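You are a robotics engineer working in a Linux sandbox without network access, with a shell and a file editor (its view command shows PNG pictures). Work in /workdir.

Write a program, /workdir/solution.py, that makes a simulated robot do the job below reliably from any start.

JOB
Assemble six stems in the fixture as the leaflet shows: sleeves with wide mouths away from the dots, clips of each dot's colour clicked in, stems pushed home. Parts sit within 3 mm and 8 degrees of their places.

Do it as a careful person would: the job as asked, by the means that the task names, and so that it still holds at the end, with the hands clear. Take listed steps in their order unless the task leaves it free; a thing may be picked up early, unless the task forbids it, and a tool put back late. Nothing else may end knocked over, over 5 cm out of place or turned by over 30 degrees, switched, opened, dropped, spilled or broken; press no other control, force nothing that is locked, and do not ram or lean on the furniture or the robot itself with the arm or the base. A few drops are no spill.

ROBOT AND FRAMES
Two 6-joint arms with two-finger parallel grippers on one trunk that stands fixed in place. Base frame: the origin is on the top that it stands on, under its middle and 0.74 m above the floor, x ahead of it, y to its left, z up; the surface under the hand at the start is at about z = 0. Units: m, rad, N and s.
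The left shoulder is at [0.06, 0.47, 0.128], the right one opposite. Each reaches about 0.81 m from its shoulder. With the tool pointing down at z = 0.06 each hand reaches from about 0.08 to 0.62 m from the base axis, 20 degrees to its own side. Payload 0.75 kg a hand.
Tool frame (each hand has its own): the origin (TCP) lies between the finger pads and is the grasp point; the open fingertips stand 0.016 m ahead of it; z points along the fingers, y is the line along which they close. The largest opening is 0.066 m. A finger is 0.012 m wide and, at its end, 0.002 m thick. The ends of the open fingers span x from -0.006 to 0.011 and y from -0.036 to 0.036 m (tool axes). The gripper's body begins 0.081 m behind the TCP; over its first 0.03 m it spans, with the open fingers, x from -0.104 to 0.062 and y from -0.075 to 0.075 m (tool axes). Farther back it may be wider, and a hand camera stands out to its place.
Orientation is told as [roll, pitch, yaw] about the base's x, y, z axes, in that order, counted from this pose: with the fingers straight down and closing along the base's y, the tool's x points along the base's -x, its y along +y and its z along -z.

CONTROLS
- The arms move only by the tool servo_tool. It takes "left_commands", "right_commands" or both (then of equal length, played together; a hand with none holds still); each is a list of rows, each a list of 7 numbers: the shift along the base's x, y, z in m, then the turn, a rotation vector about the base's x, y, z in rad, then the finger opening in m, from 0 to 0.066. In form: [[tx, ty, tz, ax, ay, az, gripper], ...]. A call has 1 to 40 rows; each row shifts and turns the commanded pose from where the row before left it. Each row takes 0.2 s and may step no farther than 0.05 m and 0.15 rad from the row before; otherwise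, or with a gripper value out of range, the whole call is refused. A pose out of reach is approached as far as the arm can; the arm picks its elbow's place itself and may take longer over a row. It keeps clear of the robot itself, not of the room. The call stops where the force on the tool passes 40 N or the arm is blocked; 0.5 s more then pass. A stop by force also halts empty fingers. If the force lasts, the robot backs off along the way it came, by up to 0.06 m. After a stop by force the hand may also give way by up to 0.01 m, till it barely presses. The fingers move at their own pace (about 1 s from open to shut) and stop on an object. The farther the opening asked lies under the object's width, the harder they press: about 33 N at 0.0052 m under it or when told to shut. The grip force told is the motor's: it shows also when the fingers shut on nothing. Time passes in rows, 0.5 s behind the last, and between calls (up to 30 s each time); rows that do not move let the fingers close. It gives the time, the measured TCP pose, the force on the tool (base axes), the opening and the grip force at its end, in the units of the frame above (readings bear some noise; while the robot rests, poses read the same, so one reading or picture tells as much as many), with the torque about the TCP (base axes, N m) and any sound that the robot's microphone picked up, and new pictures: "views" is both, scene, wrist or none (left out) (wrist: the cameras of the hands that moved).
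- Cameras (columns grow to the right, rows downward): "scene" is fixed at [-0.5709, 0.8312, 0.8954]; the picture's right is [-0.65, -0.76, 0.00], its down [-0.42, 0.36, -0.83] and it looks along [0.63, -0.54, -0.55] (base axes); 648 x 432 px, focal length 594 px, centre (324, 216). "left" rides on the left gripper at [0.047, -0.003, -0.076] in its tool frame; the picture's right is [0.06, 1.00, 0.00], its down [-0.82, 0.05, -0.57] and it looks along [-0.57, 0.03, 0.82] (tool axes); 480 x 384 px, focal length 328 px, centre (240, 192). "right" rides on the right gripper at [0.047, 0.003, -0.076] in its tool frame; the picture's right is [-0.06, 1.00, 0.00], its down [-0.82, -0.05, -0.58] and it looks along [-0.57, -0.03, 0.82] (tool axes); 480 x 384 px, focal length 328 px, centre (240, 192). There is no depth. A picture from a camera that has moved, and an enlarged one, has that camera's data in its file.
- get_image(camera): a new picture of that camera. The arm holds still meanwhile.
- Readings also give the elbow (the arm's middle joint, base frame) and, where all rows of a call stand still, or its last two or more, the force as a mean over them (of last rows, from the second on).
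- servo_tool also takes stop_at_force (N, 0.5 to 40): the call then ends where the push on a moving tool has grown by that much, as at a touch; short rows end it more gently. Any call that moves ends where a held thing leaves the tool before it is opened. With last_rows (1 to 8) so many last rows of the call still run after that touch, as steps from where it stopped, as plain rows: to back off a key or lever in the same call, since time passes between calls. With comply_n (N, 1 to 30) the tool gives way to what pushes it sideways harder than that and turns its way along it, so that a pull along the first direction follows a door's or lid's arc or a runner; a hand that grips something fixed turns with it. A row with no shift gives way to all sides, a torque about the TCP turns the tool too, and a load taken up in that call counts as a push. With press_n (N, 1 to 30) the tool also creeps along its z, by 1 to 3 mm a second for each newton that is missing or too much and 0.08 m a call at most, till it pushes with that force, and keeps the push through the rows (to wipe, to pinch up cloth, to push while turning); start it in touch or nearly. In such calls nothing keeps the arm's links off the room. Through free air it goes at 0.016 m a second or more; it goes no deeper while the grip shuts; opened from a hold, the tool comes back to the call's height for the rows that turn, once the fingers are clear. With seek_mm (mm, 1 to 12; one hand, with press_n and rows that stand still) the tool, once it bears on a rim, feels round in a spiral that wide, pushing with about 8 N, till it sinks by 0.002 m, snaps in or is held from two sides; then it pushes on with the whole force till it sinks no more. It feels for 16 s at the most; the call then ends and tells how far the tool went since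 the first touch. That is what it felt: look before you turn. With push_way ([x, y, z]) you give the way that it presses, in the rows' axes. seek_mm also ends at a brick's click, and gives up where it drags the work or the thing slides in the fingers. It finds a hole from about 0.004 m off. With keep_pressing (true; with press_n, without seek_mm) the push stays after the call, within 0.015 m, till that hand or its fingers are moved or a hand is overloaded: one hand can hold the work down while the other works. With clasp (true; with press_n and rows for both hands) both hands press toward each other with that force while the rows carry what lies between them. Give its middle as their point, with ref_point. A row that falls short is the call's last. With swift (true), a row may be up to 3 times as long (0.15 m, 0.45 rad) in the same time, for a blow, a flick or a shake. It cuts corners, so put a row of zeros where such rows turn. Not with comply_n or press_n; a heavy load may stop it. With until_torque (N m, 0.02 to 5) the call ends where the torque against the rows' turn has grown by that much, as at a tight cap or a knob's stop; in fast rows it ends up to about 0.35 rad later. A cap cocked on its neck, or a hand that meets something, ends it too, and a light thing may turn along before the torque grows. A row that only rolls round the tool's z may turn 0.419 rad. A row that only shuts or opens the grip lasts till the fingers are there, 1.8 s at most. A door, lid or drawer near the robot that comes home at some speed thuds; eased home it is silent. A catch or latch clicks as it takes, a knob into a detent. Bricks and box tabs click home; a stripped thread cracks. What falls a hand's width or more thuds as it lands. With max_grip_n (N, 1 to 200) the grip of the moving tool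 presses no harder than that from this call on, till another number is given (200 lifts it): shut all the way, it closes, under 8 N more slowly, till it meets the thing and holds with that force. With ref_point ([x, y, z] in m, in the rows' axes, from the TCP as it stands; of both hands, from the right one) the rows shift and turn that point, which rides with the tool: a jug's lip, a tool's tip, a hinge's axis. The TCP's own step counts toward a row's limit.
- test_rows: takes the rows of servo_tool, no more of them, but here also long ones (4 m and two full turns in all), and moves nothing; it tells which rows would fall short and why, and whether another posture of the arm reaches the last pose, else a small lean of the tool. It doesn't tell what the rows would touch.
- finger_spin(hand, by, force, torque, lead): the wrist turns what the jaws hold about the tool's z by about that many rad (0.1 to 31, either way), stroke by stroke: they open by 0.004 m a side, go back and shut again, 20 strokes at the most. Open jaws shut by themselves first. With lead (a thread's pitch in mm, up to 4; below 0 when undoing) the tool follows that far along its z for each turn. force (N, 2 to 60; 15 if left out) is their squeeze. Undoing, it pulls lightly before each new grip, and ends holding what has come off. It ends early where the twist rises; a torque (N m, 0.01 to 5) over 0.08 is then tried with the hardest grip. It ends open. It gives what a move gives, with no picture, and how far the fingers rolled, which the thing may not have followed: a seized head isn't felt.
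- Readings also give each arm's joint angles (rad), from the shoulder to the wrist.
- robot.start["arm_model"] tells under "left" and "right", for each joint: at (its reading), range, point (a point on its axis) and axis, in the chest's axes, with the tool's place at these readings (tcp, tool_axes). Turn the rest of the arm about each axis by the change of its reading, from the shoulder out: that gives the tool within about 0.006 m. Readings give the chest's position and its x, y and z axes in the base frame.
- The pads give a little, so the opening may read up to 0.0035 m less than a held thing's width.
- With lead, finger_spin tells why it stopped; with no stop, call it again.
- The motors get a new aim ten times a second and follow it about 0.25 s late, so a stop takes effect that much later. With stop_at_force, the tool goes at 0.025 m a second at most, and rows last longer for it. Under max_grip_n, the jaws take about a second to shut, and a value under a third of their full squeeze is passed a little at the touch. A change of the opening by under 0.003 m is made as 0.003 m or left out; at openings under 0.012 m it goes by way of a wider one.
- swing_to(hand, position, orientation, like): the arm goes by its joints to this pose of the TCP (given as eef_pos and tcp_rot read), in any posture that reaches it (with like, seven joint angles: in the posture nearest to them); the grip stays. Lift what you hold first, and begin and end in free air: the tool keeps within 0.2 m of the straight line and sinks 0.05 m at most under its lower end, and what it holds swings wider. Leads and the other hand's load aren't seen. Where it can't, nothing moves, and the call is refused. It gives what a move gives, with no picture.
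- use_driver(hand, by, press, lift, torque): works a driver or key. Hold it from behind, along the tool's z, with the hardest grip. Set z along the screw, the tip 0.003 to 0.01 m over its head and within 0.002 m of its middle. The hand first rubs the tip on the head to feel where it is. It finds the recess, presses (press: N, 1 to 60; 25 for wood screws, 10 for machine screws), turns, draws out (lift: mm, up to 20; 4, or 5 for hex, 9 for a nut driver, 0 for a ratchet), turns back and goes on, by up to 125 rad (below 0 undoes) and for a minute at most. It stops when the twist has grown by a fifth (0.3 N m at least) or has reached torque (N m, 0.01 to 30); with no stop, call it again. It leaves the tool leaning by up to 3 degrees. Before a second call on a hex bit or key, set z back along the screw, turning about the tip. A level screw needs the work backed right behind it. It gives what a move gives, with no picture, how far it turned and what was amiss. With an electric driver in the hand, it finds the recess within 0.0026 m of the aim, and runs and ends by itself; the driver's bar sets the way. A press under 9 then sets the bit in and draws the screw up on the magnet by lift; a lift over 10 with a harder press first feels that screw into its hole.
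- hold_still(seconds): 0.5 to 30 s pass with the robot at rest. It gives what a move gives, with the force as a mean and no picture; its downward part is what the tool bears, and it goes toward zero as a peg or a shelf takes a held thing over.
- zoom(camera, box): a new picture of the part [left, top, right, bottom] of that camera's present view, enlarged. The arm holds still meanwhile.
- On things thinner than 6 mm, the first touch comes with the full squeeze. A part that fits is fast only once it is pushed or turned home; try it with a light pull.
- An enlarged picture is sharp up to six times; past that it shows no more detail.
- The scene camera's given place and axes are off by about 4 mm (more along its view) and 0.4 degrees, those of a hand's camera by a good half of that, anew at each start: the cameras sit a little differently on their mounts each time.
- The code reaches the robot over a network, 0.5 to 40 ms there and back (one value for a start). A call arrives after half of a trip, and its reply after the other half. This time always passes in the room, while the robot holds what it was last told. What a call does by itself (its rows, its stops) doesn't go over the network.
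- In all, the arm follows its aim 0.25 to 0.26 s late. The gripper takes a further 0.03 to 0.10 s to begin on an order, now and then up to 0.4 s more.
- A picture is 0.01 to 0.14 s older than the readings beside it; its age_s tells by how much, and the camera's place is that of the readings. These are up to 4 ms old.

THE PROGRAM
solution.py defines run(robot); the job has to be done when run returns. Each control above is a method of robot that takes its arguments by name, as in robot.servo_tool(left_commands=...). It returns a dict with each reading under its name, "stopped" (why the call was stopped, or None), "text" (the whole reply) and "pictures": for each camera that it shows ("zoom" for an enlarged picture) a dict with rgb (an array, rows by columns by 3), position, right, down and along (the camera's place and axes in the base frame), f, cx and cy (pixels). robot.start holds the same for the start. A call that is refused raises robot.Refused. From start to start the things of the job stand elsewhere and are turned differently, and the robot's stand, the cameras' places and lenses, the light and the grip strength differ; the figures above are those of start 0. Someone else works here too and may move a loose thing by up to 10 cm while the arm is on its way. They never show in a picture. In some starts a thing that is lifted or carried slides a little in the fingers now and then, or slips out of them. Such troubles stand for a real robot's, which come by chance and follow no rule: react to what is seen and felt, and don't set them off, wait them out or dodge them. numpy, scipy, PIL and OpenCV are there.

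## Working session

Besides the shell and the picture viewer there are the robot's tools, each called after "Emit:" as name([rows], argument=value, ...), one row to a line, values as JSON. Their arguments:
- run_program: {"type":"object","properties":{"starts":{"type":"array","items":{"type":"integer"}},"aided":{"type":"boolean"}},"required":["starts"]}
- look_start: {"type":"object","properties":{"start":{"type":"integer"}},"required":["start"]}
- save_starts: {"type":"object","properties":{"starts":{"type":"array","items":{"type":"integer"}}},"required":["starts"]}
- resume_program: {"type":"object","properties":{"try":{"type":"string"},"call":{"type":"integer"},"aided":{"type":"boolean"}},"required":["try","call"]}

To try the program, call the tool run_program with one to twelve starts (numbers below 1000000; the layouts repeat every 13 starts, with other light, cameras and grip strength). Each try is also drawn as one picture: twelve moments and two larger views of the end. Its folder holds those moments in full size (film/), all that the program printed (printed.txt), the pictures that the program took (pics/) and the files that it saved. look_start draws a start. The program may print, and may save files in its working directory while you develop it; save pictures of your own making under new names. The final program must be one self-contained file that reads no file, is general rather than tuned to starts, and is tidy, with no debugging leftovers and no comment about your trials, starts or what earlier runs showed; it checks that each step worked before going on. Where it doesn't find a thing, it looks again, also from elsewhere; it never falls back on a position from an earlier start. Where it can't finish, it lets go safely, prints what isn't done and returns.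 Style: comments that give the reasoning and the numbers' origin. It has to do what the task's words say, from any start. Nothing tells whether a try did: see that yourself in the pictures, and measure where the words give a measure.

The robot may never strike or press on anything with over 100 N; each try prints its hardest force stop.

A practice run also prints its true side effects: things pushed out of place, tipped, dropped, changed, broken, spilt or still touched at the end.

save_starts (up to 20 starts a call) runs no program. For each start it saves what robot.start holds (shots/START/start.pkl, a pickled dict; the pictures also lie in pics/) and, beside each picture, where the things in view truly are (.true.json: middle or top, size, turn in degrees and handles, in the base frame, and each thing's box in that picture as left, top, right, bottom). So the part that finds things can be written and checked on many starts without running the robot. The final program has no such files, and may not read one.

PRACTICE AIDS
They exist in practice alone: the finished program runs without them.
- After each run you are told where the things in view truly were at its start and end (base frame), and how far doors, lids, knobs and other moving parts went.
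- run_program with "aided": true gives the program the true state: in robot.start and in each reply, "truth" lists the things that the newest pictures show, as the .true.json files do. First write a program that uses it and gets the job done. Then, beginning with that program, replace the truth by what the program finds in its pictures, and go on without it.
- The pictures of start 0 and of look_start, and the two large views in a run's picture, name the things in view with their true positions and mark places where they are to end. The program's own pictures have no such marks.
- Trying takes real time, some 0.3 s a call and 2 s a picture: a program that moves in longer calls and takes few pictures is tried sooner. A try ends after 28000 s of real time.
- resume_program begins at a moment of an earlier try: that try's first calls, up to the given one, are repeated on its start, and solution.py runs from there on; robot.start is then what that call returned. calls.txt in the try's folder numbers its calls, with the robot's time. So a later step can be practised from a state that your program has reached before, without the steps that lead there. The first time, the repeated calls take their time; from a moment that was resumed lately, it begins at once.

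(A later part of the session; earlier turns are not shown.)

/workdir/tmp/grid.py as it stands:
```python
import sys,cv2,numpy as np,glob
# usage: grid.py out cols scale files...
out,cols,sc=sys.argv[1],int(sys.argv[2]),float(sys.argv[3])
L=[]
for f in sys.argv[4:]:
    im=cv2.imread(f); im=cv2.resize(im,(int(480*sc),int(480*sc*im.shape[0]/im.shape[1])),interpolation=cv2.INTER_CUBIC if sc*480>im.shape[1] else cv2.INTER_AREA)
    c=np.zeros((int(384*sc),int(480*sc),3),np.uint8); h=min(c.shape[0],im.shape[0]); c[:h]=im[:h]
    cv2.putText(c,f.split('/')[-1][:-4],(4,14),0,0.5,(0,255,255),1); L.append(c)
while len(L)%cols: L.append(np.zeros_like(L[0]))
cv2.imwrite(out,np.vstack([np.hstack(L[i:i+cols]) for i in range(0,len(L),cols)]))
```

```bash
cd /workdir; cat tmp/sum.sh; tmp/sum.sh 030 80; grep -n "STEP\|MISHAP\|CHECKPOINT" runs/030_start8/log.txt | head -20
```

```text
#!/bin/bash
# usage: sum.sh run  -> terse account of every start of that run
for d in /workdir/runs/$1_*; do echo "== $(basename $d) $(tail -1 $d/log.txt)"; awk '/ STEP /{st=$4 $5} /MISHAP/{sub(/MISHAP/,""); print "  " st, $0} /SHUNT/{print "  " st, $1, "shunt", $4, $5, $6, $7}' $d/log.txt | cut -c1-120 | head -${2:-12}; grep -A8 Traceback $d/printed.txt | tail -3; done
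== 030_start5 [1015 1324s] END real 789s
  clip2 [322 shunt ('green clip', '(-152.9,-313.9,25.0|-9.0,-90.0,0.0)', 'right',
  clip2 [324 shunt ('green clip', '(-153.7,-310.1,25.0|-98.2,-90.0,0.0)', 'right',
  clip2 [326 shunt ('green clip', '(-151.1,-294.4,25.0|169.5,-90.0,0.0)', 'right',
  clip2 [332 shunt ('green clip', '(-159.7,-349.4,25.0|74.1,-90.0,0.0)', 'right',
  clip2 [334 shunt ('green clip', '(-161.6,-352.4,20.0|0.0,0.0,-100.9)', 'right',
  clip2 [354 shunt ('green clip', '(-86.4,-324.4,8.5|-12.1,-90.0,0.0)', 'right',
  clip2 [356 shunt ('green clip', '(-85.1,-330.7,8.5|69.9,-90.0,0.0)', 'right',
  clip2 [360 shunt ('green clip', '(-85.9,-322.9,8.5|78.0,-90.0,0.0)', 'right',
  clip4 [431 shunt ('green clip', '(-155.1,-314.7,20.0|0.0,0.0,-99.4)', 'right',
  clip4 [451 shunt ('green clip', '(-80.0,-303.9,8.5|-102.5,-90.0,0.0)', 'right',
  clip4 [455 shunt ('green clip', '(-80.4,-304.0,8.5|-101.7,-90.0,0.0)', 'right',
  clip4 [459 shunt ('green clip', '(-80.2,-302.2,8.5|168.6,-90.0,0.0)', 'right',
  clip4 [466 shunt ('green clip', '(-80.4,-302.1,8.5|-12.1,-90.0,0.0)', 'right',
  clip4 [471 shunt ('green clip', '(-81.0,-300.7,8.5|-10.2,-90.0,0.0)', 'right',
  clip4 [473 shunt ('green clip', '(-76.3,-298.5,8.5|-94.1,-90.0,0.0)', 'right',
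  clip4 [477 shunt ('green clip', '(-80.6,-304.1,8.5|-102.1,-90.0,0.0)', 'right',
  clip4 [479 shunt ('green clip', '(-79.2,-298.1,8.5|168.1,-90.0,0.0)', 'right',
  clip4 [484 shunt ('green clip', '(-81.5,-300.1,8.5|-13.5,-90.0,0.0)', 'right',
  clip4 [486 680s]  no green clip can be taken
  clip4 [488 shunt ('green clip', '(-77.2,-298.3,8.5|-94.7,-90.0,0.0)', 'right',
  clip4 [492 shunt ('green clip', '(-80.9,-304.8,8.5|-102.2,-90.0,0.0)', 'right',
  clip4 [496 shunt ('green clip', '(-80.3,-303.3,8.5|168.5,-90.0,0.0)', 'right',
  clip4 [498 shunt ('green clip', '(-75.7,-304.5,8.5|81.7,-90.0,0.0)', 'right',
  clip4 [500 shunt ('green clip', '(-78.9,-303.1,8.5|168.8,-90.0,0.0)', 'right',
  clip4 [502 shunt ('green clip', '(-75.4,-304.7,8.5|81.8,-90.0,0.0)', 'right',
  clip4 [504 shunt ('green clip', '(-78.8,-302.9,8.5|-10.8,-90.0,0.0)', 'right',
  clip4 [509 shunt ('green clip', '(-81.1,-299.3,8.5|-13.3,-90.0,0.0)', 'right',
  clip4 [511 shunt ('green clip', '(-76.3,-298.4,8.5|-98.7,-90.0,0.0)', 'right',
  clip4 [515 shunt ('green clip', '(-80.7,-303.5,8.5|-102.1,-90.0,0.0)', 'right',
  clip4 [537 shunt ('green clip', '(-72.8,-254.0,8.5|15.9,-90.0,0.0)', 'right',
  clip4 [554 shunt ('green clip', '(-72.3,-252.4,8.5|77.5,-90.0,0.0)', 'right',
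  clip4 [557 804s]  no green clip can be taken
  clip4 [559 shunt ('green clip', '(-72.3,-253.8,8.5|-104.8,-90.0,0.0)', 'right',
  clip5 [622 892s]  the right arm can't reach
  clip5 [626 894s]  the right arm can't reach
  clip5 [629 898s]  the right arm was stopped
  clip5 [634 shunt ('red clip', '(154.0,-141.5,3.5|0.0,0.0,-15.8)', 'right',
  stem2 [762 1044s]  the stem is stuck
  stem2 [775 1058s]  the stem is stuck
  stem5 [937 shunt ('stem', '(-163.6,217.7,5.5|0.0,0.0,-60.7)', 'left', 0.5,
  stem5 [941 shunt ('stem', '(-231.2,242.8,5.5|0.0,0.0,-57.5)', 'left', 5.8,
== 030_start8 [143 235s] END real 171s
  sleeve0 [94 174s]  the sleeve is caught on the posts
  sleeve0 [108 194s]  the sleeve is caught on the posts
  sleeve0 [142 235s]  the sleeve does not sit in its cradle
    try: main(Spy(robot))
         ~~~~^^^^^^^^^^^^
  File "solution.py", line 1709, in run
857:[71 126s] CHECKPOINT sleeve0 71
858:[71 126s] STEP sleeve 0 real 113s
920:[94 174s] MISHAP the sleeve is caught on the posts
948:[108 194s] MISHAP the sleeve is caught on the posts
1034:[142 235s] MISHAP the sleeve does not sit in its cradle
```

```bash
cd /workdir; awk '/STEP sleeve 0/{f=1} f' runs/030_start8/log.txt | cut -c1-210 | grep -v "match" | sed -n 1,130p
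```

```text
[71 126s] STEP sleeve 0 real 113s
[71 126s]  CHOSE ('sleeve', '(-83.0,-140.2,12.5|0.0,0.0,0.5)', 'right', 0.0, '(0.1,0.0,-5.3|0.0,-8.0,180.0)', 'square')
[72 139s]   l 22 [154.  271.4 -15.2] g66  -> [405.1 435.5 215. ] F [-6.7, 0.2, -3.0] w66.0 
[72 139s]   go (89.8,429.5,199.7|0.0,0.0,-0.4) off [-1.   2.4  1.1]
[73 145s]   r 28 [-166.8  295.7 -114.1] g66  -> [ 245.5 -138.8  108.1] F [-3.9, -5.8, -1.6] w66.0 
[73 145s]   go (-71.3,-140.1,90.0|0.0,-8.0,-179.5) off [-0.5 -0.6  0.1]
[74 145s]   located (-83.3,-139.1,12.4|-0.1,-0.2,0.7) score 0.68 hand (-71.3,-140.8,91.3|1.7,-11.0,-179.8)
[75 148s]   r 3 [-11.   -2.8 -58.7] g66  -> [ 237.  -137.5   54.6] F [0.5, 0.6, 3.4] w66.0 
[75 148s]   go (-79.1,-139.1,36.9|0.0,-8.0,-179.3) off [ 0.3 -0.2  0.8]
[76 148s]   located (-83.1,-138.9,12.5|-0.1,-0.1,0.7) score 0.64 hand (-78.8,-139.4,37.9|-0.1,-8.4,-179.3)
[77 149s]   r 2 [ -2.2   0.5 -15. ] g42  -> [ 233.2 -136.3   38.4] F [2.3, 0.5, 3.0] w42.0 
[77 149s]   go (-80.8,-138.9,23.0|0.0,-8.0,-179.3) off [-1.5  0.6 -1.3]
[78 150s]   r 2 [ 2.8 -1.8 -5.7] g42  -> [ 233.6 -136.6   32.5] F [0.6, 0.8, 1.8] w42.0 
[78 150s]   go (-81.8,-138.9,16.1|0.0,-8.0,-179.3) off [-0.1  0.3 -0.2]
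[79 151s]   r 2 [-1.2 -0.4 -8.8] g42  -> [ 232.9 -138.    23.9] F [0.2, 1.0, 2.5] w42.0 
[79 151s]   go (-83.0,-138.9,7.2|0.0,-8.0,-179.3) off [ 0.5 -0.9  0.1]
[80 152s]   r 1 [0. 0. 0.] g0  -> [ 232.1 -138.1   22.5] F [-2.4, -2.8, 3.0] w28.0 
[81 153s]   r 3 [ 3.1  5.9 27.4] g0  -> [ 232.4 -136.9   39.9] F [-0.5, -0.8, -4.0] w28.0 
[81 153s]   go (-83.4,-139.9,21.9|-0.3,-8.3,-179.3) off [0.1 1.3 1.2]
[82 154s]   r 4 [11.1 -0.8 67.2] g0  -> [ 244.2 -134.1  105.7] F [-0.5, -0.3, -3.5] w28.0 
[82 154s]   go (-73.2,-139.0,90.0|-0.5,-8.6,-179.0) off [ 1.3  3.3 -1.5]
[83 158s]   r 14 [-49.1 185.6 -12.3] g0  -> [199.9  49.   99.3] F [-2.0, -11.9, -2.4] w28.0 
[83 158s]   go (-116.7,46.8,86.0|-0.0,-8.3,90.0) off [ 2.3 -2.3 -3.7]
[84 158s]   held (0.6,-0.0,6.5|-0.0,-8.3,-180.0) -> (0.6,0.1,6.5|-0.1,-9.2,-179.7)
[84 158s]   located (0.0,0.0,0.0|0.0,0.0,0.0) score 0.80 hand (-115.1,44.3,82.3|-0.6,-5.8,90.0)
[85 159s]   r 3 [ -1.3 -47.3 -11.9] g0  -> [196.    4.7  80.3] F [2.1, 8.5, -1.0] w28.0 
[85 159s]   go (-119.9,0.4,62.0|-0.0,-9.2,89.7) off [0.5 0.1 1. ]
[86 160s]   r 3 [ -4.3  -0.3 -22.8] g0  -> [195.6   3.6  69.7] F [0.7, 1.0, 2.4] w28.0 
[86 160s]   go (-119.9,0.4,52.0|-0.0,-9.2,89.7) off [ 0.3 -0.9  0.4]
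[87 162s]   r 4 [-0.8  1.  -8.4] g0  -> [194.8   4.   62.1] F [0.2, 1.1, 1.9] w28.0 
[87 162s]   go (-119.9,0.4,44.0|0.2,-9.7,89.7) off [-0.5 -0.5  0.8]
[88 163s]   r 4 [  0.4   0.5 -10.4] g0  -> [194.9   5.5  56. ] F [0.1, 1.3, 11.5] w28.0 
[88 163s]   go (-119.9,0.4,34.5|-0.0,-9.6,89.7) off [-0.2  1.1  4.3]
[89 167s]   r 15 [-0.  0.  0.] g0  -> [194.4   7.8  56. ] F [-0.2, -0.9, 8.6] w28.0 
[90 168s]   r 2 [0.4 1.1 0.2] g0  -> [194.4   7.8  56. ] F [0.5, -0.9, 7.4] w28.0 
[90 168s]   go (-120.6,4.0,38.8|-0.3,-10.6,89.7) off [0. 0. 0.]
[91 169s]   r 3 [ 0.8 -4.  -4.9] g0  -> [194.3   7.8  56. ] F [-1.2, -2.3, 10.7] w28.0 
[91 169s]   go (-119.9,0.4,34.5|-0.5,-9.7,89.7) off [-0.7  3.5  4.2]
[92 172s]   r 15 [-0.  0.  0.] g0  -> [194.6   6.7  55.5] F [0.7, 0.9, 11.4] w28.0 
[93 173s]   r 2 [ 0.2 -0.1 -0. ] g0  -> [194.6   6.7  55.5] F [0.1, 3.3, 12.0] w28.0 
[93 173s]   go (-120.3,2.8,38.2|-0.7,-10.5,89.8) off [0. 0. 0.]
[94 174s]   r 3 [ 0.5 -3.5 -5. ] g0  -> [194.6   6.6  55.5] F [-0.3, 1.5, 14.3] w27.8 
[94 174s]   go (-119.9,0.4,34.5|-0.8,-9.9,89.7) off [-0.2  2.3  3.7]
[94 174s] MISHAP the sleeve is caught on the posts
[95 174s] TRUTH [('gresle', [124, -53, 13], -92.0, 0), ('oraste', [63, 258, 6], 161.0, 1), ('gresle', [513, -408, 13], 169.0, 0), ('oraste', [483, 341, 6], 94.0, 1), ('gresle', [195, 5, 46], -90.0, 4), ('oraste
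[96 176s]   r 4 [ 1.1 -3.7 69. ] g0  -> [191.6  -9.   94. ] F [-0.1, 0.7, -3.8] w28.0 
[96 176s]   go (-121.1,-7.0,90.0|-1.0,-10.6,89.9) off [ -2.6  -6.4 -13.6]
[97 177s]   r 3 [ 2.2 59.4 -2.4] g0  -> [199.2  49.7 103. ] F [-1.6, -10.0, -0.9] w28.0 
[97 177s]   go (-116.7,46.1,86.0|-0.0,-9.2,89.7) off [ 1.  -0.3 -0.1]
[98 177s]   held (0.6,0.1,6.5|-0.1,-9.2,-179.7) -> (0.8,0.2,7.5|0.0,0.3,-179.4)
[98 177s]   located (0.0,0.0,0.0|0.0,0.0,0.0) score 0.78 hand (-115.8,45.5,86.0|-0.3,-9.3,89.6)
[99 179s]   r 4 [ -3.7 -47.1 -17.6] g0  -> [194.9   7.9  76.6] F [3.9, 10.4, -1.5] w28.0 
[99 179s]   go (-119.8,-0.8,61.0|-0.0,0.3,89.4) off [-1.   2.  -1.1]
[100 180s]   r 3 [  0.9  -2.  -20.8] g0  -> [194.8   5.7  68. ] F [1.0, 3.8, 1.8] w28.0 
[100 180s]   go (-119.8,-0.8,51.0|-0.0,0.3,89.4) off [-1.  -0.2  0.3]
[101 181s]   r 3 [ 0.9  0.3 -8.3] g0  -> [194.9   5.6  60.9] F [0.0, 1.5, 1.9] w28.0 
[101 181s]   go (-119.8,-0.8,43.0|-0.3,0.2,89.4) off [-0.9 -0.3  1.2]
[102 182s]   r 3 [  0.8   0.3 -10.7] g0  -> [195.4   6.6  55.6] F [-0.2, 1.3, 12.2] w28.0 
[102 182s]   go (-119.8,-0.8,33.5|-0.3,-0.1,89.4) off [-0.2  0.7  5.4]
[103 186s]   r 15 [-0.  0.  0.] g0  -> [195.1   8.3  55.2] F [-2.3, -2.5, 8.1] w28.0 
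[104 187s]   r 2 [0.5 1.1 1.2] g0  -> [195.2   8.3  55.2] F [-2.5, -7.2, 6.4] w28.0 
[104 187s]   go (-120.3,1.7,38.4|-0.7,-0.4,89.5) off [ 0.1 -0.   0. ]
[105 188s]   r 3 [ 0.8 -2.8 -7.5] g0  -> [195.1   8.4  55.2] F [-0.1, 1.7, 15.4] w28.0 
[105 188s]   go (-119.8,-0.8,33.5|-0.7,0.3,89.4) off [-0.4  2.5  5. ]
[106 192s]   r 15 [-0.  0.  0.] g0  -> [195.1   8.8  54.9] F [0.5, 2.8, 16.0] w28.0 
[107 192s]   r 2 [0.1 0.3 0.5] g0  -> [195.1   8.8  54.9] F [-0.8, -1.0, 13.1] w28.0 
[107 192s]   go (-120.2,2.2,38.1|-0.9,-0.6,89.5) off [ 0. -0.  0.]
[108 194s]   r 3 [ 0.4 -4.  -5.8] g0  -> [195.    8.8  54.8] F [-2.0, -0.3, 17.0] w28.0 
[108 194s]   go (-119.8,-0.8,33.5|-1.1,0.2,89.5) off [-0.3  3.   4.5]
[108 194s] MISHAP the sleeve is caught on the posts
[109 194s] TRUTH [('gresle', [124, -53, 13], -92.0, 0), ('oraste', [63, 258, 6], 161.0, 1), ('gresle', [513, -408, 13], 169.0, 0), ('oraste', [483, 341, 6], 94.0, 1), ('gresle', [195, 5, 46], -90.0, 4), ('orast
[110 195s]   r 4 [-3.4  6.7 68.8] g0  -> [194.9   3.5  89.2] F [0.3, 0.6, -3.6] w28.0 
[110 195s]   go (-121.4,1.6,90.0|-1.4,-0.6,89.5) off [  0.9  -5.2 -17.6]
[111 197s]   r 1 [-0.3  0.5 17.7] g0  -> [195.7   5.2 106.6] F [0.8, 0.2, -4.4] w28.0 
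[111 197s]   go (-120.8,-3.0,90.0|-1.0,1.7,89.5) off [ 1.1  1.2 -0.2]
[112 199s]   r 7 [ 108.1 -216.2   -3.1] g0  -> [ 304.4 -208.2  118.9] F [4.3, 5.7, -0.2] w28.0 
[112 199s]   go (-15.3,-213.1,90.0|-0.0,0.3,119.5) off [ 3.3 -0.5 10.7]
[113 201s]   r 5 [ -5.6   2.3 -84.9] g0  -> [ 297.7 -207.9   41.1] F [1.7, 0.7, 3.3] w28.0 
[113 201s]   go (-15.1,-213.4,25.0|-0.0,0.3,119.5) off [-2.9 -0.6 -1.5]
[114 202s]   r 3 [  5.   -1.3 -10.1] g0  -> [ 300.  -206.8   30.1] F [-0.7, -0.5, 2.0] w28.0 
[114 202s]   go (-15.0,-213.5,13.5|-0.0,0.3,119.5) off [-0.6  0.5 -0.8]
[115 203s]   r 2 [ 0.6 -0.5 -4.2] g0  -> [ 301.3 -206.3   25.6] F [0.4, 1.8, 2.7] w28.0 
[115 203s]   go (-15.0,-213.5,8.5|-0.0,0.3,119.5) off [ 0.8  1.  -0.3]
[116 204s]   r 1 [-0.7 -0.9 -2.7] g0  -> [ 301.4 -207.7   23.6] F [0.2, 0.3, 1.6] w28.0 
[116 204s]   go (-15.0,-213.5,5.5|0.1,0.4,119.5) off [ 0.9 -0.4  0.7]
[117 204s]   r 1 [0. 0. 0.] g42  -> [ 301.5 -207.9   23.1] F [0.5, -0.3, 2.4] w42.0 
[118 206s]   r 4 [ 5.   5.4 42.3] g42  -> [ 301.9 -208.    53.6] F [-0.7, 0.3, -4.3] w42.0 
[118 206s]   go (-14.2,-214.0,35.7|-0.2,0.3,119.4) off [ 0.3 -0.1  0.2]
[118 206s]  CHOSE ('sleeve', '(-15.6,-212.9,12.5|0.0,0.0,-60.0)', 'right', 0.0, '(0.1,0.0,-5.3|0.0,-8.0,180.0)', 'square')
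[119 207s]   r 2 [ 0.1  0.  54.6] g66  -> [ 304.6 -207.9  108.2] F [1.2, 0.9, -3.7] w66.0 
[119 207s]   go (-14.0,-213.8,90.0|0.0,0.3,119.1) off [2.8 0.  0.1]
[120 208s]   r 3 [  1.2 -15.9  -4.6] g66  -> [ 309.  -219.7  108.4] F [4.7, 4.6, 0.0] w66.0 
[120 208s]   go (-9.7,-223.0,90.0|0.0,-8.0,120.0) off [1.9 0.  0.4]
[121 208s]   located (-14.0,-214.1,12.4|-0.0,-0.2,-60.2) score 0.70 hand (-7.4,-222.9,91.6|0.0,-8.4,119.8)
[122 211s]   r 3 [ -7.2   7.2 -63.5] g66  -> [ 304.  -214.5   52.7] F [0.8, 0.3, 2.7] w66.0 
[122 211s]   go (-11.9,-217.8,36.9|-0.0,-8.0,119.8) off [-0.3 -0.3 -0.8]
[123 211s]   located (-14.0,-213.9,12.5|-0.2,-0.2,-60.1) score 0.67 hand (-12.2,-218.2,36.3|0.5,-8.2,119.5)
[124 212s]   r 2 [ -0.9   2.4 -13.3] g42  -> [ 301.9 -211.9   37.2] F [1.9, -0.3, 1.7] w42.0 
[124 212s]   go (-12.9,-215.9,23.0|-0.0,-8.0,119.9) off [-1.2  0.2 -2.2]
[125 213s]   r 2 [ 0.6  0.7 -4.7] g42  -> [ 301.7 -211.    33.6] F [-0.1, 0.0, 2.2] w42.0 
[125 213s]   go (-13.4,-215.1,16.1|-0.0,-8.0,119.9) off [-0.8  0.2  1.1]
[126 214s]   r 2 [  0.1   0.9 -10.1] g42  -> [ 302.2 -209.1   22.9] F [1.1, -0.2, 1.8] w42.0 
[126 214s]   go (-14.0,-214.0,7.2|-0.0,-8.0,119.9) off [ 0.4  1.1 -0.6]
[127 216s]   r 1 [0. 0. 0.] g0  -> [ 301.2 -210.3   20.5] F [0.1, -2.3, 1.4] w27.8 
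[128 217s]   r 3 [ 5.4  4.1 26.5] g0  -> [ 303.  -209.9   39.3] F [-0.2, 0.0, -4.2] w27.8 
[128 217s]   go (-14.6,-214.1,20.2|0.1,-8.1,119.8) off [1.8 0.5 2.6]
[129 218s]   r 4 [ 5.8 -9.6 67.6] g0  -> [ 308.1 -215.8  105.6] F [-0.2, 0.3, -4.0] w27.8 
[129 218s]   go (-8.5,-221.9,90.0|-0.3,-7.9,119.9) off [ 0.3  2.9 -1.4]
[130 221s]   r 9 [-111.6  269.2  -13.4] g0  -> [201.9  51.1  94.8] F [-2.9, -10.9, -1.1] w27.8 
[130 221s]   go (-116.7,47.8,84.2|0.0,-8.1,90.0) off [ 3.8 -1.5 -6.3]
[131 221s]   held (1.1,-0.0,8.3|0.0,-8.1,-180.0) -> (0.5,0.1,8.2|0.1,-9.1,179.9)
[131 221s]   located (0.0,0.0,0.0|0.0,0.0,0.0) score 0.78 hand (-113.5,46.4,78.0|-0.8,-6.5,90.2)
[132 222s]   r 3 [ -2.9 -48.9  -9.5] g0  -> [198.5   6.9  78.8] F [3.1, 8.2, -0.1] w27.8 
[132 222s]   go (-119.9,0.8,60.3|0.1,-9.1,90.1) off [2.7 1.9 1.5]
[133 223s]   r 3 [ -6.5  -2.  -23.5] g0  -> [194.3   3.7  67.3] F [2.2, 0.8, 3.2] w27.8 
[133 223s]   go (-119.9,0.8,50.3|0.1,-9.1,90.1) off [-1.4 -1.3  0. ]
[134 224s]   r 2 [1.3 1.2 0. ] g0  -> [195.    4.3  66.7] F [0.1, 0.1, 2.1] w27.8 
[134 224s]   go (-119.9,0.8,50.3|-0.1,-9.6,90.1) off [-0.6 -0.7 -0.6]
[135 225s]   r 3 [ 0.3 -0.  -8.8] g0  -> [195.7   4.7  59.1] F [1.3, 1.4, 3.6] w27.8 
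[135 225s]   go (-119.9,0.8,42.3|-0.3,-9.6,90.1) off [ 0.2 -0.3 -0.2]
[136 227s]   r 4 [-0.3  0.3 -9.4] g0  -> [195.6   4.8  53.2] F [-0.7, -1.6, 7.5] w27.6 
[136 227s]   go (-119.9,0.8,32.8|-0.1,-9.4,90.1) off [ 0.2 -0.2  3.4]
[137 230s]   r 15 [-0.  0.  0.] g0  -> [193.    4.9  48.9] F [-0.3, 1.4, 5.9] w24.4 
[138 231s]   r 2 [0.2 0.1 0. ] g0  -> [193.    4.9  48.9] F [0.2, -1.3, 4.8] w24.4 
[138 231s]   go (-122.3,0.7,32.0|-0.5,-9.3,90.9) off [0. 0. 0.]
[139 233s]   r 1 [0. 0. 0.] g42  -> [192.5   4.6  48.9] F [-0.3, -4.7, -0.2] w42.2 
[140 234s]   r 4 [ 1.8 -0.7 41.4] g42  -> [191.9   1.9  73.8] F [0.2, -0.7, -4.0] w42.2 
[140 234s]   go (-122.9,-4.5,61.6|-0.3,-9.2,90.7) off [-0.7  2.1 -4.8]
[141 235s]   r 2 [  5.7 -27.   28.5] g66  -> [199.  -19.6 108. ] F [1.2, 9.1, 0.2] w66.0 
[141 235s]   go (-116.4,-24.8,90.0|-0.2,-9.1,90.9) off [-0.3  1.1  0.7]
```

```bash
cd /workdir; grep -n "PREPARED" runs/030_start8/log.txt | cut -c1-200; sed -n '1015,1040p' runs/030_start8/log.txt | cut -c1-250; ls runs/030_start8/ runs/030_start8/o | tr '\n' ' '; cat tmp/ov.sh; tmp/ov.sh 030_start8 2 0.7 84 98 131 142
```

```text
856:[71 126s] PREPARED rbgbgr 21 (314.4,0.4,0.7|-0.0,-0.0,0.3) (313.7,-0.3,0.3|-0.0,-0.0,0.4) [('sl', 182, -181, 13, 0.46), ('gr', -101, -352, 25, 0.66), ('sl', 48, -175, 12, 0.58), ('sl', 94, -299, 1
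[134 224s]   go (-119.9,0.8,50.3|-0.1,-9.6,90.1) off [-0.6 -0.7 -0.6]
[135 225s]   r 3 [ 0.3 -0.  -8.8] g0  -> [195.7   4.7  59.1] F [1.3, 1.4, 3.6] w27.8 
[135 225s]   go (-119.9,0.8,42.3|-0.3,-9.6,90.1) off [ 0.2 -0.3 -0.2]
[136 227s]   r 4 [-0.3  0.3 -9.4] g0  -> [195.6   4.8  53.2] F [-0.7, -1.6, 7.5] w27.6 
[136 227s]   go (-119.9,0.8,32.8|-0.1,-9.4,90.1) off [ 0.2 -0.2  3.4]
[137 230s]   r 15 [-0.  0.  0.] g0  -> [193.    4.9  48.9] F [-0.3, 1.4, 5.9] w24.4 
[138 231s]   r 2 [0.2 0.1 0. ] g0  -> [193.    4.9  48.9] F [0.2, -1.3, 4.8] w24.4 
[138 231s]   go (-122.3,0.7,32.0|-0.5,-9.3,90.9) off [0. 0. 0.]
[139 233s]   r 1 [0. 0. 0.] g42  -> [192.5   4.6  48.9] F [-0.3, -4.7, -0.2] w42.2 
[140 234s]   r 4 [ 1.8 -0.7 41.4] g42  -> [191.9   1.9  73.8] F [0.2, -0.7, -4.0] w42.2 
[140 234s]   go (-122.9,-4.5,61.6|-0.3,-9.2,90.7) off [-0.7  2.1 -4.8]
[141 235s]   r 2 [  5.7 -27.   28.5] g66  -> [199.  -19.6 108. ] F [1.2, 9.1, 0.2] w66.0 
[141 235s]   go (-116.4,-24.8,90.0|-0.2,-9.1,90.9) off [-0.3  1.1  0.7]
[142 235s]    match fix pic142 score 0.71 n 294 d [-0.4 -0.  -0.2  0.1 -0.   0. ] wh 0.26 m 147 0.16s
[142 235s]   located (0.0,0.0,0.0|0.0,0.0,0.0) score 0.71 hand (-116.4,-23.5,91.0|-0.3,-9.1,90.9)
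[142 235s]    match sleeve pic142 score 0.67 n 308 d [ -1.   -2.1   1.  -23.2   0.1  -0.3] wh 0.90 m 132 0.30s
[142 235s]    match sleeve pic142 score 0.69 n 302 d [-0.3 -2.8 -0.1 17.3 -0.1 -0.2] wh 0.89 m 140 0.32s
[142 235s]    match sleeve pic142 score 0.54 n 293 d [-0.4 -0.2  2.7 -6.1 -0.4  0. ] wh 0.89 m 83 0.30s
[142 235s]   located (-122.0,0.3,44.4|-27.7,-0.2,-90.1) score 0.69 hand (-116.3,-23.5,90.9|-0.3,-9.1,90.9)
[142 235s] MISHAP the sleeve does not sit in its cradle
[143 235s] END real 171s
runs/030_start8/: calls.txt ck film film.png log.txt o pics printed.txt raw.pkl scene109.jpg scene143.jpg scene95.jpg solution.py start.pkl  runs/030_start8/o: 10.jpg 10.pkl 12.jpg 12.pkl 121.jpg 121.pkl 123.jpg 123.pkl 131.jpg 131.pkl 14.jpg 14.pkl 142.jpg 142.pkl 16.jpg 16.pkl 18.jpg 18.pkl 19.jpg 19.pkl 20.jpg 20.pkl 21.jpg 21.pkl 22.jpg 22.pkl 23.jpg 23.pkl 24.jpg 24.pkl 26.jpg 26.pkl 28.jpg 28.pkl 3.jpg 3.pkl 30.jpg 30.pkl 31.jpg 31.pkl 32.jpg 32.pkl 33.jpg 33.pkl 34.jpg 34.pkl 35.jpg 35.pkl 36.jpg 36.pkl 38.jpg 38.pkl 39.jpg 39.pkl 4.jpg 4.pkl 40.jpg 40.pkl 41.jpg 41.pkl 42.jpg 42.pkl 43.jpg 43.pkl 44.jpg 44.pkl 46.jpg 46.pkl 47.jpg 47.pkl 48.jpg 48.pkl 49.jpg 49.pkl 50.jpg 50.pkl 53.jpg 53.pkl 55.jpg 55.pkl 57.jpg 57.pkl 59.jpg 59.pkl 6.jpg 6.pkl 61.jpg 61.pkl 63.jpg 63.pkl 65.jpg 65.pkl 67.jpg 67.pkl 69.jpg 69.pkl 71.jpg 71.pkl 74.jpg 74.pkl 76.jpg 76.pkl 8.jpg 8.pkl 84.jpg 84.pkl 98.jpg 98.pkl #!/bin/bash
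# usage: ov.sh run_dir_glob cols scale n1 n2 ...
r=$(ls -d /workdir/runs/$1* | head -1); c=$2; s=$3; shift 3
python3 /workdir/tmp/grid.py /workdir/tmp/a.png $c $s $(for n in "$@"; do if [ -f $r/o/$n.jpg ]; then echo $r/o/$n.jpg; elif [ -f $r/$n.jpg ]; then echo $r/$n.jpg; else echo $r/$n.png; fi; done)
```

View /workdir/tmp/a.png

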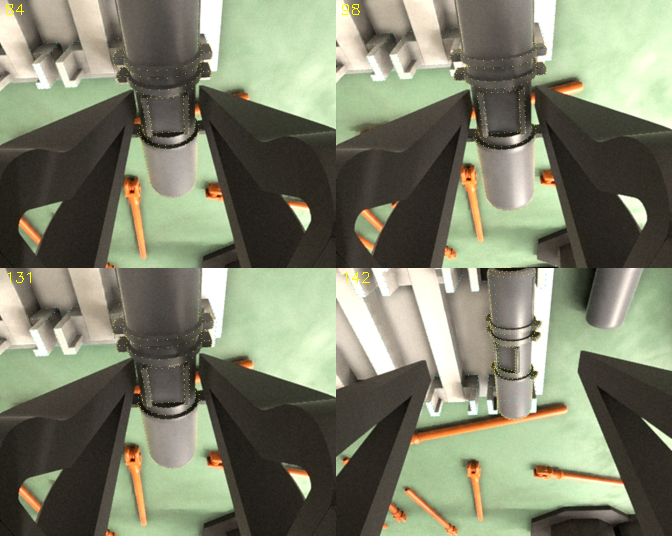

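```bash
cd /workdir; grep -n "CHOSE\|match clip\|located" runs/030_start5/log.txt | awk -F'[][]' '{split($2,a," "); if (a[1]>=322 && a[1]<=336) print}' | cut -c1-150 | sed -n 1,45p; cat tmp/crop.py; python3 tmp/crop.py 030_start5 clip 16 324 326 332 334 354 356 451 455 459 466
```

```text
1461:[322 440s]  CHOSE ('green clip', '(-152.9,-313.9,25.0|-9.0,-90.0,0.0)', 'right', 1.2, '(-0.7,0.0,0.8|0.0,15.0,0.0)', 'SHUNT')
1464:[324 444s]    match clip pic324 score 0.17 n 115 d [  2.3   0.2   0.3  -0.    0.  -10.6] wh 1.00 m 3 0.07s
1465:[324 444s]    match clip pic324 score 0.20 n 115 d [ 3.8 -1.8 -0.4 -0.1  0.1  3.1] wh 1.00 m 4 0.04s
1466:[324 444s]    match clip pic324 score 0.19 n 102 d [ 2.3 -0.2 -0.3 -0.1 -0.  10.7] wh 1.00 m 3 0.04s
1467:[324 444s]    match clip pic324 score 0.13 n 95 d [-3.7  1.6 -0.2 -0.3 -0.  -0.5] wh 1.00 m 2 0.04s
1468:[324 444s]    match clip pic324 score 0.13 n 80 d [-4.6  0.1 -0.7  0.1 -0.5  0. ] wh 1.00 m 1 0.04s
1469:[324 444s]    match clip pic324 score 0.24 n 108 d [-1.7 -0.1  0.6  0.3 -7.7  0.1] wh 1.00 m 6 0.04s
1470:[324 444s]    match clip pic324 score 0.21 n 90 d [ 4.  -0.2 -0.2  0.1  8.5  0. ] wh 1.00 m 4 0.04s
1471:[324 444s]    match clip pic324 score 0.26 n 87 d [-3.8 -0.1 -0.6 -0.1  0.5 -0.1] wh 1.00 m 6 0.04s
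1472:[324 444s]    match clip pic324 score 0.60 n 106 d [  0.2   2.3   2.1 -13.9  -0.   -0.1] wh 1.00 m 37 0.04s
1473:[324 444s]    match clip pic324 score 0.62 n 112 d [-0.1  0.8 -3.3 -3.3 -0.3 -0.1] wh 1.00 m 42 0.04s
1474:[324 444s]    match clip pic324 score 0.61 n 111 d [-0.3  1.4 -3.7  1.  -0.6 -0. ] wh 1.00 m 40 0.04s
1475:[324 444s]    match clip pic324 score 0.66 n 106 d [-0.2 -1.5  3.7  0.8  0.5 -0.1] wh 1.00 m 45 0.04s
1476:[324 444s]   located (-153.7,-310.2,25.0|5.6,-89.5,-103.8) score 0.66 hand (-135.0,-317.9,105.7|-1.7,13.6,-9.0)
1477:[324 444s]  CHOSE ('green clip', '(-153.7,-310.1,25.0|-98.2,-90.0,0.0)', 'right', 0.2, '(-0.7,0.0,0.9|0.0,38.0,180.0)', 'SHUNT')
1480:[326 448s]    match clip pic326 score 0.63 n 106 d [ 4.4 -0.2  0.   0.3  0.  -2.6] wh 1.00 m 42 0.06s
1481:[326 448s]    match clip pic326 score 0.53 n 105 d [-1.8  0.2  0.1 -0.1  0.  -1.3] wh 1.00 m 29 0.04s
1482:[326 448s]    match clip pic326 score 0.31 n 91 d [ 4.6  0.2 -0.1  0.1  0.2  2.4] wh 1.00 m 9 0.04s
1483:[326 448s]    match clip pic326 score 0.50 n 94 d [-5.  -0.2 -0.3 -0.2 -0.   1.7] wh 1.00 m 23 0.04s
1484:[326 448s]    match clip pic326 score 0.53 n 81 d [ 0.2  0.1 -0.9 -0.3  5.4 -0.1] wh 1.00 m 22 0.04s
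1485:[326 448s]    match clip pic326 score 0.42 n 95 d [-3.8  0.3  0.8 -0.3  5.7 -0. ] wh 1.00 m 16 0.04s
1486:[326 448s]    match clip pic326 score 0.63 n 100 d [ 0.5  0.2 -0.2  1.   3.6  0. ] wh 1.00 m 39 0.04s
1487:[326 448s]    match clip pic326 score 0.30 n 99 d [-4.8  0.1  0.6 -0.2  4.   0.1] wh 1.00 m 9 0.04s
1488:[326 448s]    match clip pic326 score 0.63 n 105 d [-0.1 -0.5 -5.3 -3.  -0.   0.3] wh 1.00 m 41 0.03s
1489:[326 448s]    match clip pic326 score 0.64 n 88 d [-0.2  0.1 -0.1 -3.8 -0.2  0.1] wh 1.00 m 35 0.03s
1490:[326 448s]    match clip pic326 score 0.62 n 112 d [-0.  -7.3  0.4 -1.1 -0.6  0.1] wh 1.00 m 43 0.04s
1491:[326 448s]    match clip pic326 score 0.69 n 113 d [  0.  -16.3   0.4  -2.4   0.9   0.1] wh 1.00 m 50 0.04s
1492:[326 448s]   located (-151.2,-294.4,25.0|-2.5,-89.2,172.0) score 0.69 hand (-145.0,-259.5,88.1|0.8,38.6,81.8)
1493:[326 448s]  CHOSE ('green clip', '(-151.1,-294.4,25.0|169.5,-90.0,0.0)', 'right', 0.0, '(-0.7,0.0,0.9|0.0,38.0,180.0)', 'SHUNT')
1496:[328 452s]    match clip pic328 score 0.22 n 91 d [ 1.8 17.6 -0.   0.3  0.1 -0.6] wh 1.00 m 4 0.06s
1497:[328 452s]    match clip pic328 score 0.02 n 92 d [ -6.8 -17.8   0.1  -0.2   0.1   0.2] wh 1.00 m 0 0.04s
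1498:[328 452s]    match clip pic328 score 0.17 n 77 d [ -6.6 -17.2   0.1   0.2  -0.   -1.7] wh 1.00 m 2 0.04s
1499:[328 452s]    match clip pic328 score 0.06 n 80 d [-5.6 17.6 -0.  -0.2 -0.1 -0.5] wh 1.00 m 0 0.04s
1500:[328 452s]    match clip pic328 score 0.08 n 84 d [ -3.6   0.1 -18.2   0.4   9.    0. ] wh 1.00 m 0 0.04s
1501:[328 452s]    match clip pic328 score 0.09 n 90 d [-0.8  0.1 18.9 -0.4  8.6 -0. ] wh 1.00 m 1 0.04s
1502:[328 452s]    match clip pic328 score 0.10 n 79 d [-2.7  0.2 18.4  0.3  6.5  0.1] wh 1.00 m 1 0.03s
1503:[328 452s]    match clip pic328 score 0.08 n 93 d [ -0.8  -0.1 -18.7  -0.3  -8.    0. ] wh 1.00 m 1 0.04s
1504:[328 452s]    match clip pic328 score 0.39 n 100 d [-0.3 17.3  0.5 -3.2 -0.  -0.4] wh 1.00 m 14 0.03s
1505:[328 452s]    match clip pic328 score 0.36 n 83 d [  0.  -17.5  -0.1   0.1  -0.2   0.3] wh 1.00 m 10 0.03s
1506:[328 452s]    match clip pic328 score 0.38 n 107 d [ -0.    5.9 -16.4  21.8  -0.1  -0. ] wh 1.00 m 14 0.04s
1507:[328 452s]    match clip pic328 score 0.34 n 105 d [-0.1 -5.9 16.3 21.3 -0.1  0. ] wh 1.00 m 12 0.04s
1508:[328 452s]   located NONE score 0.39 hand (-99.5,-305.4,92.4|-1.7,37.2,-11.0)
1511:[331 458s]    match clip pic331 score 0.33 n 99 d [ 0.8  1.8  0.2 -0.3 -0.   0.6] wh 1.00 m 11 0.07s
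1512:[331 458s]    match clip pic331 score 0.64 n 93 d [-0.7 -2.  -0.1  0.3 -0.   0.7] wh 1.00 m 38 0.03s
1513:[331 458s]    match clip pic331 score 0.35 n 88 d [ 0.8 -1.4 -0.2 -0.4  0.  -0.6] wh 1.00 m 11 0.03s
import sys,pickle,cv2,numpy as np,glob
# usage: crop.py run name halfmm n1 n2 ... -> tmp/a.png ; raw crops round the last match of that name
run=glob.glob('/workdir/runs/'+sys.argv[1]+'*')[0]; name=sys.argv[2]; half=float(sys.argv[3]); L=[]
for n in sys.argv[4:]:
    d=pickle.load(open(f'{run}/o/{n}.pkl','rb')); im=cv2.imdecode(d['png'],1)[...,::-1]
    m=max([m for m in d['ms'] if m['name']==name],key=lambda m:m['score']); p=m['pose'][:3,3]; f=d['data']['f']
    c=p[:2]/p[2]*f+[d['data']['cx']-.5,d['data']['cy']-.5]; h=half/p[2]*f; s=150/h
    M=np.array([[s,0,150-s*c[0]],[0,s,150-s*c[1]]]); t=cv2.warpAffine(cv2.convertScaleAbs(im,alpha=1.3),M,(300,300),flags=cv2.INTER_CUBIC)
    cv2.putText(t,n,(4,14),0,0.5,(0,255,255),1); L.append(t)
cols=min(4,len(L))
while len(L)%cols: L.append(np.zeros_like(L[0]))
cv2.imwrite('/workdir/tmp/a.png',np.vstack([np.hstack(L[i:i+cols]) for i in range(0,len(L),cols)]))
```

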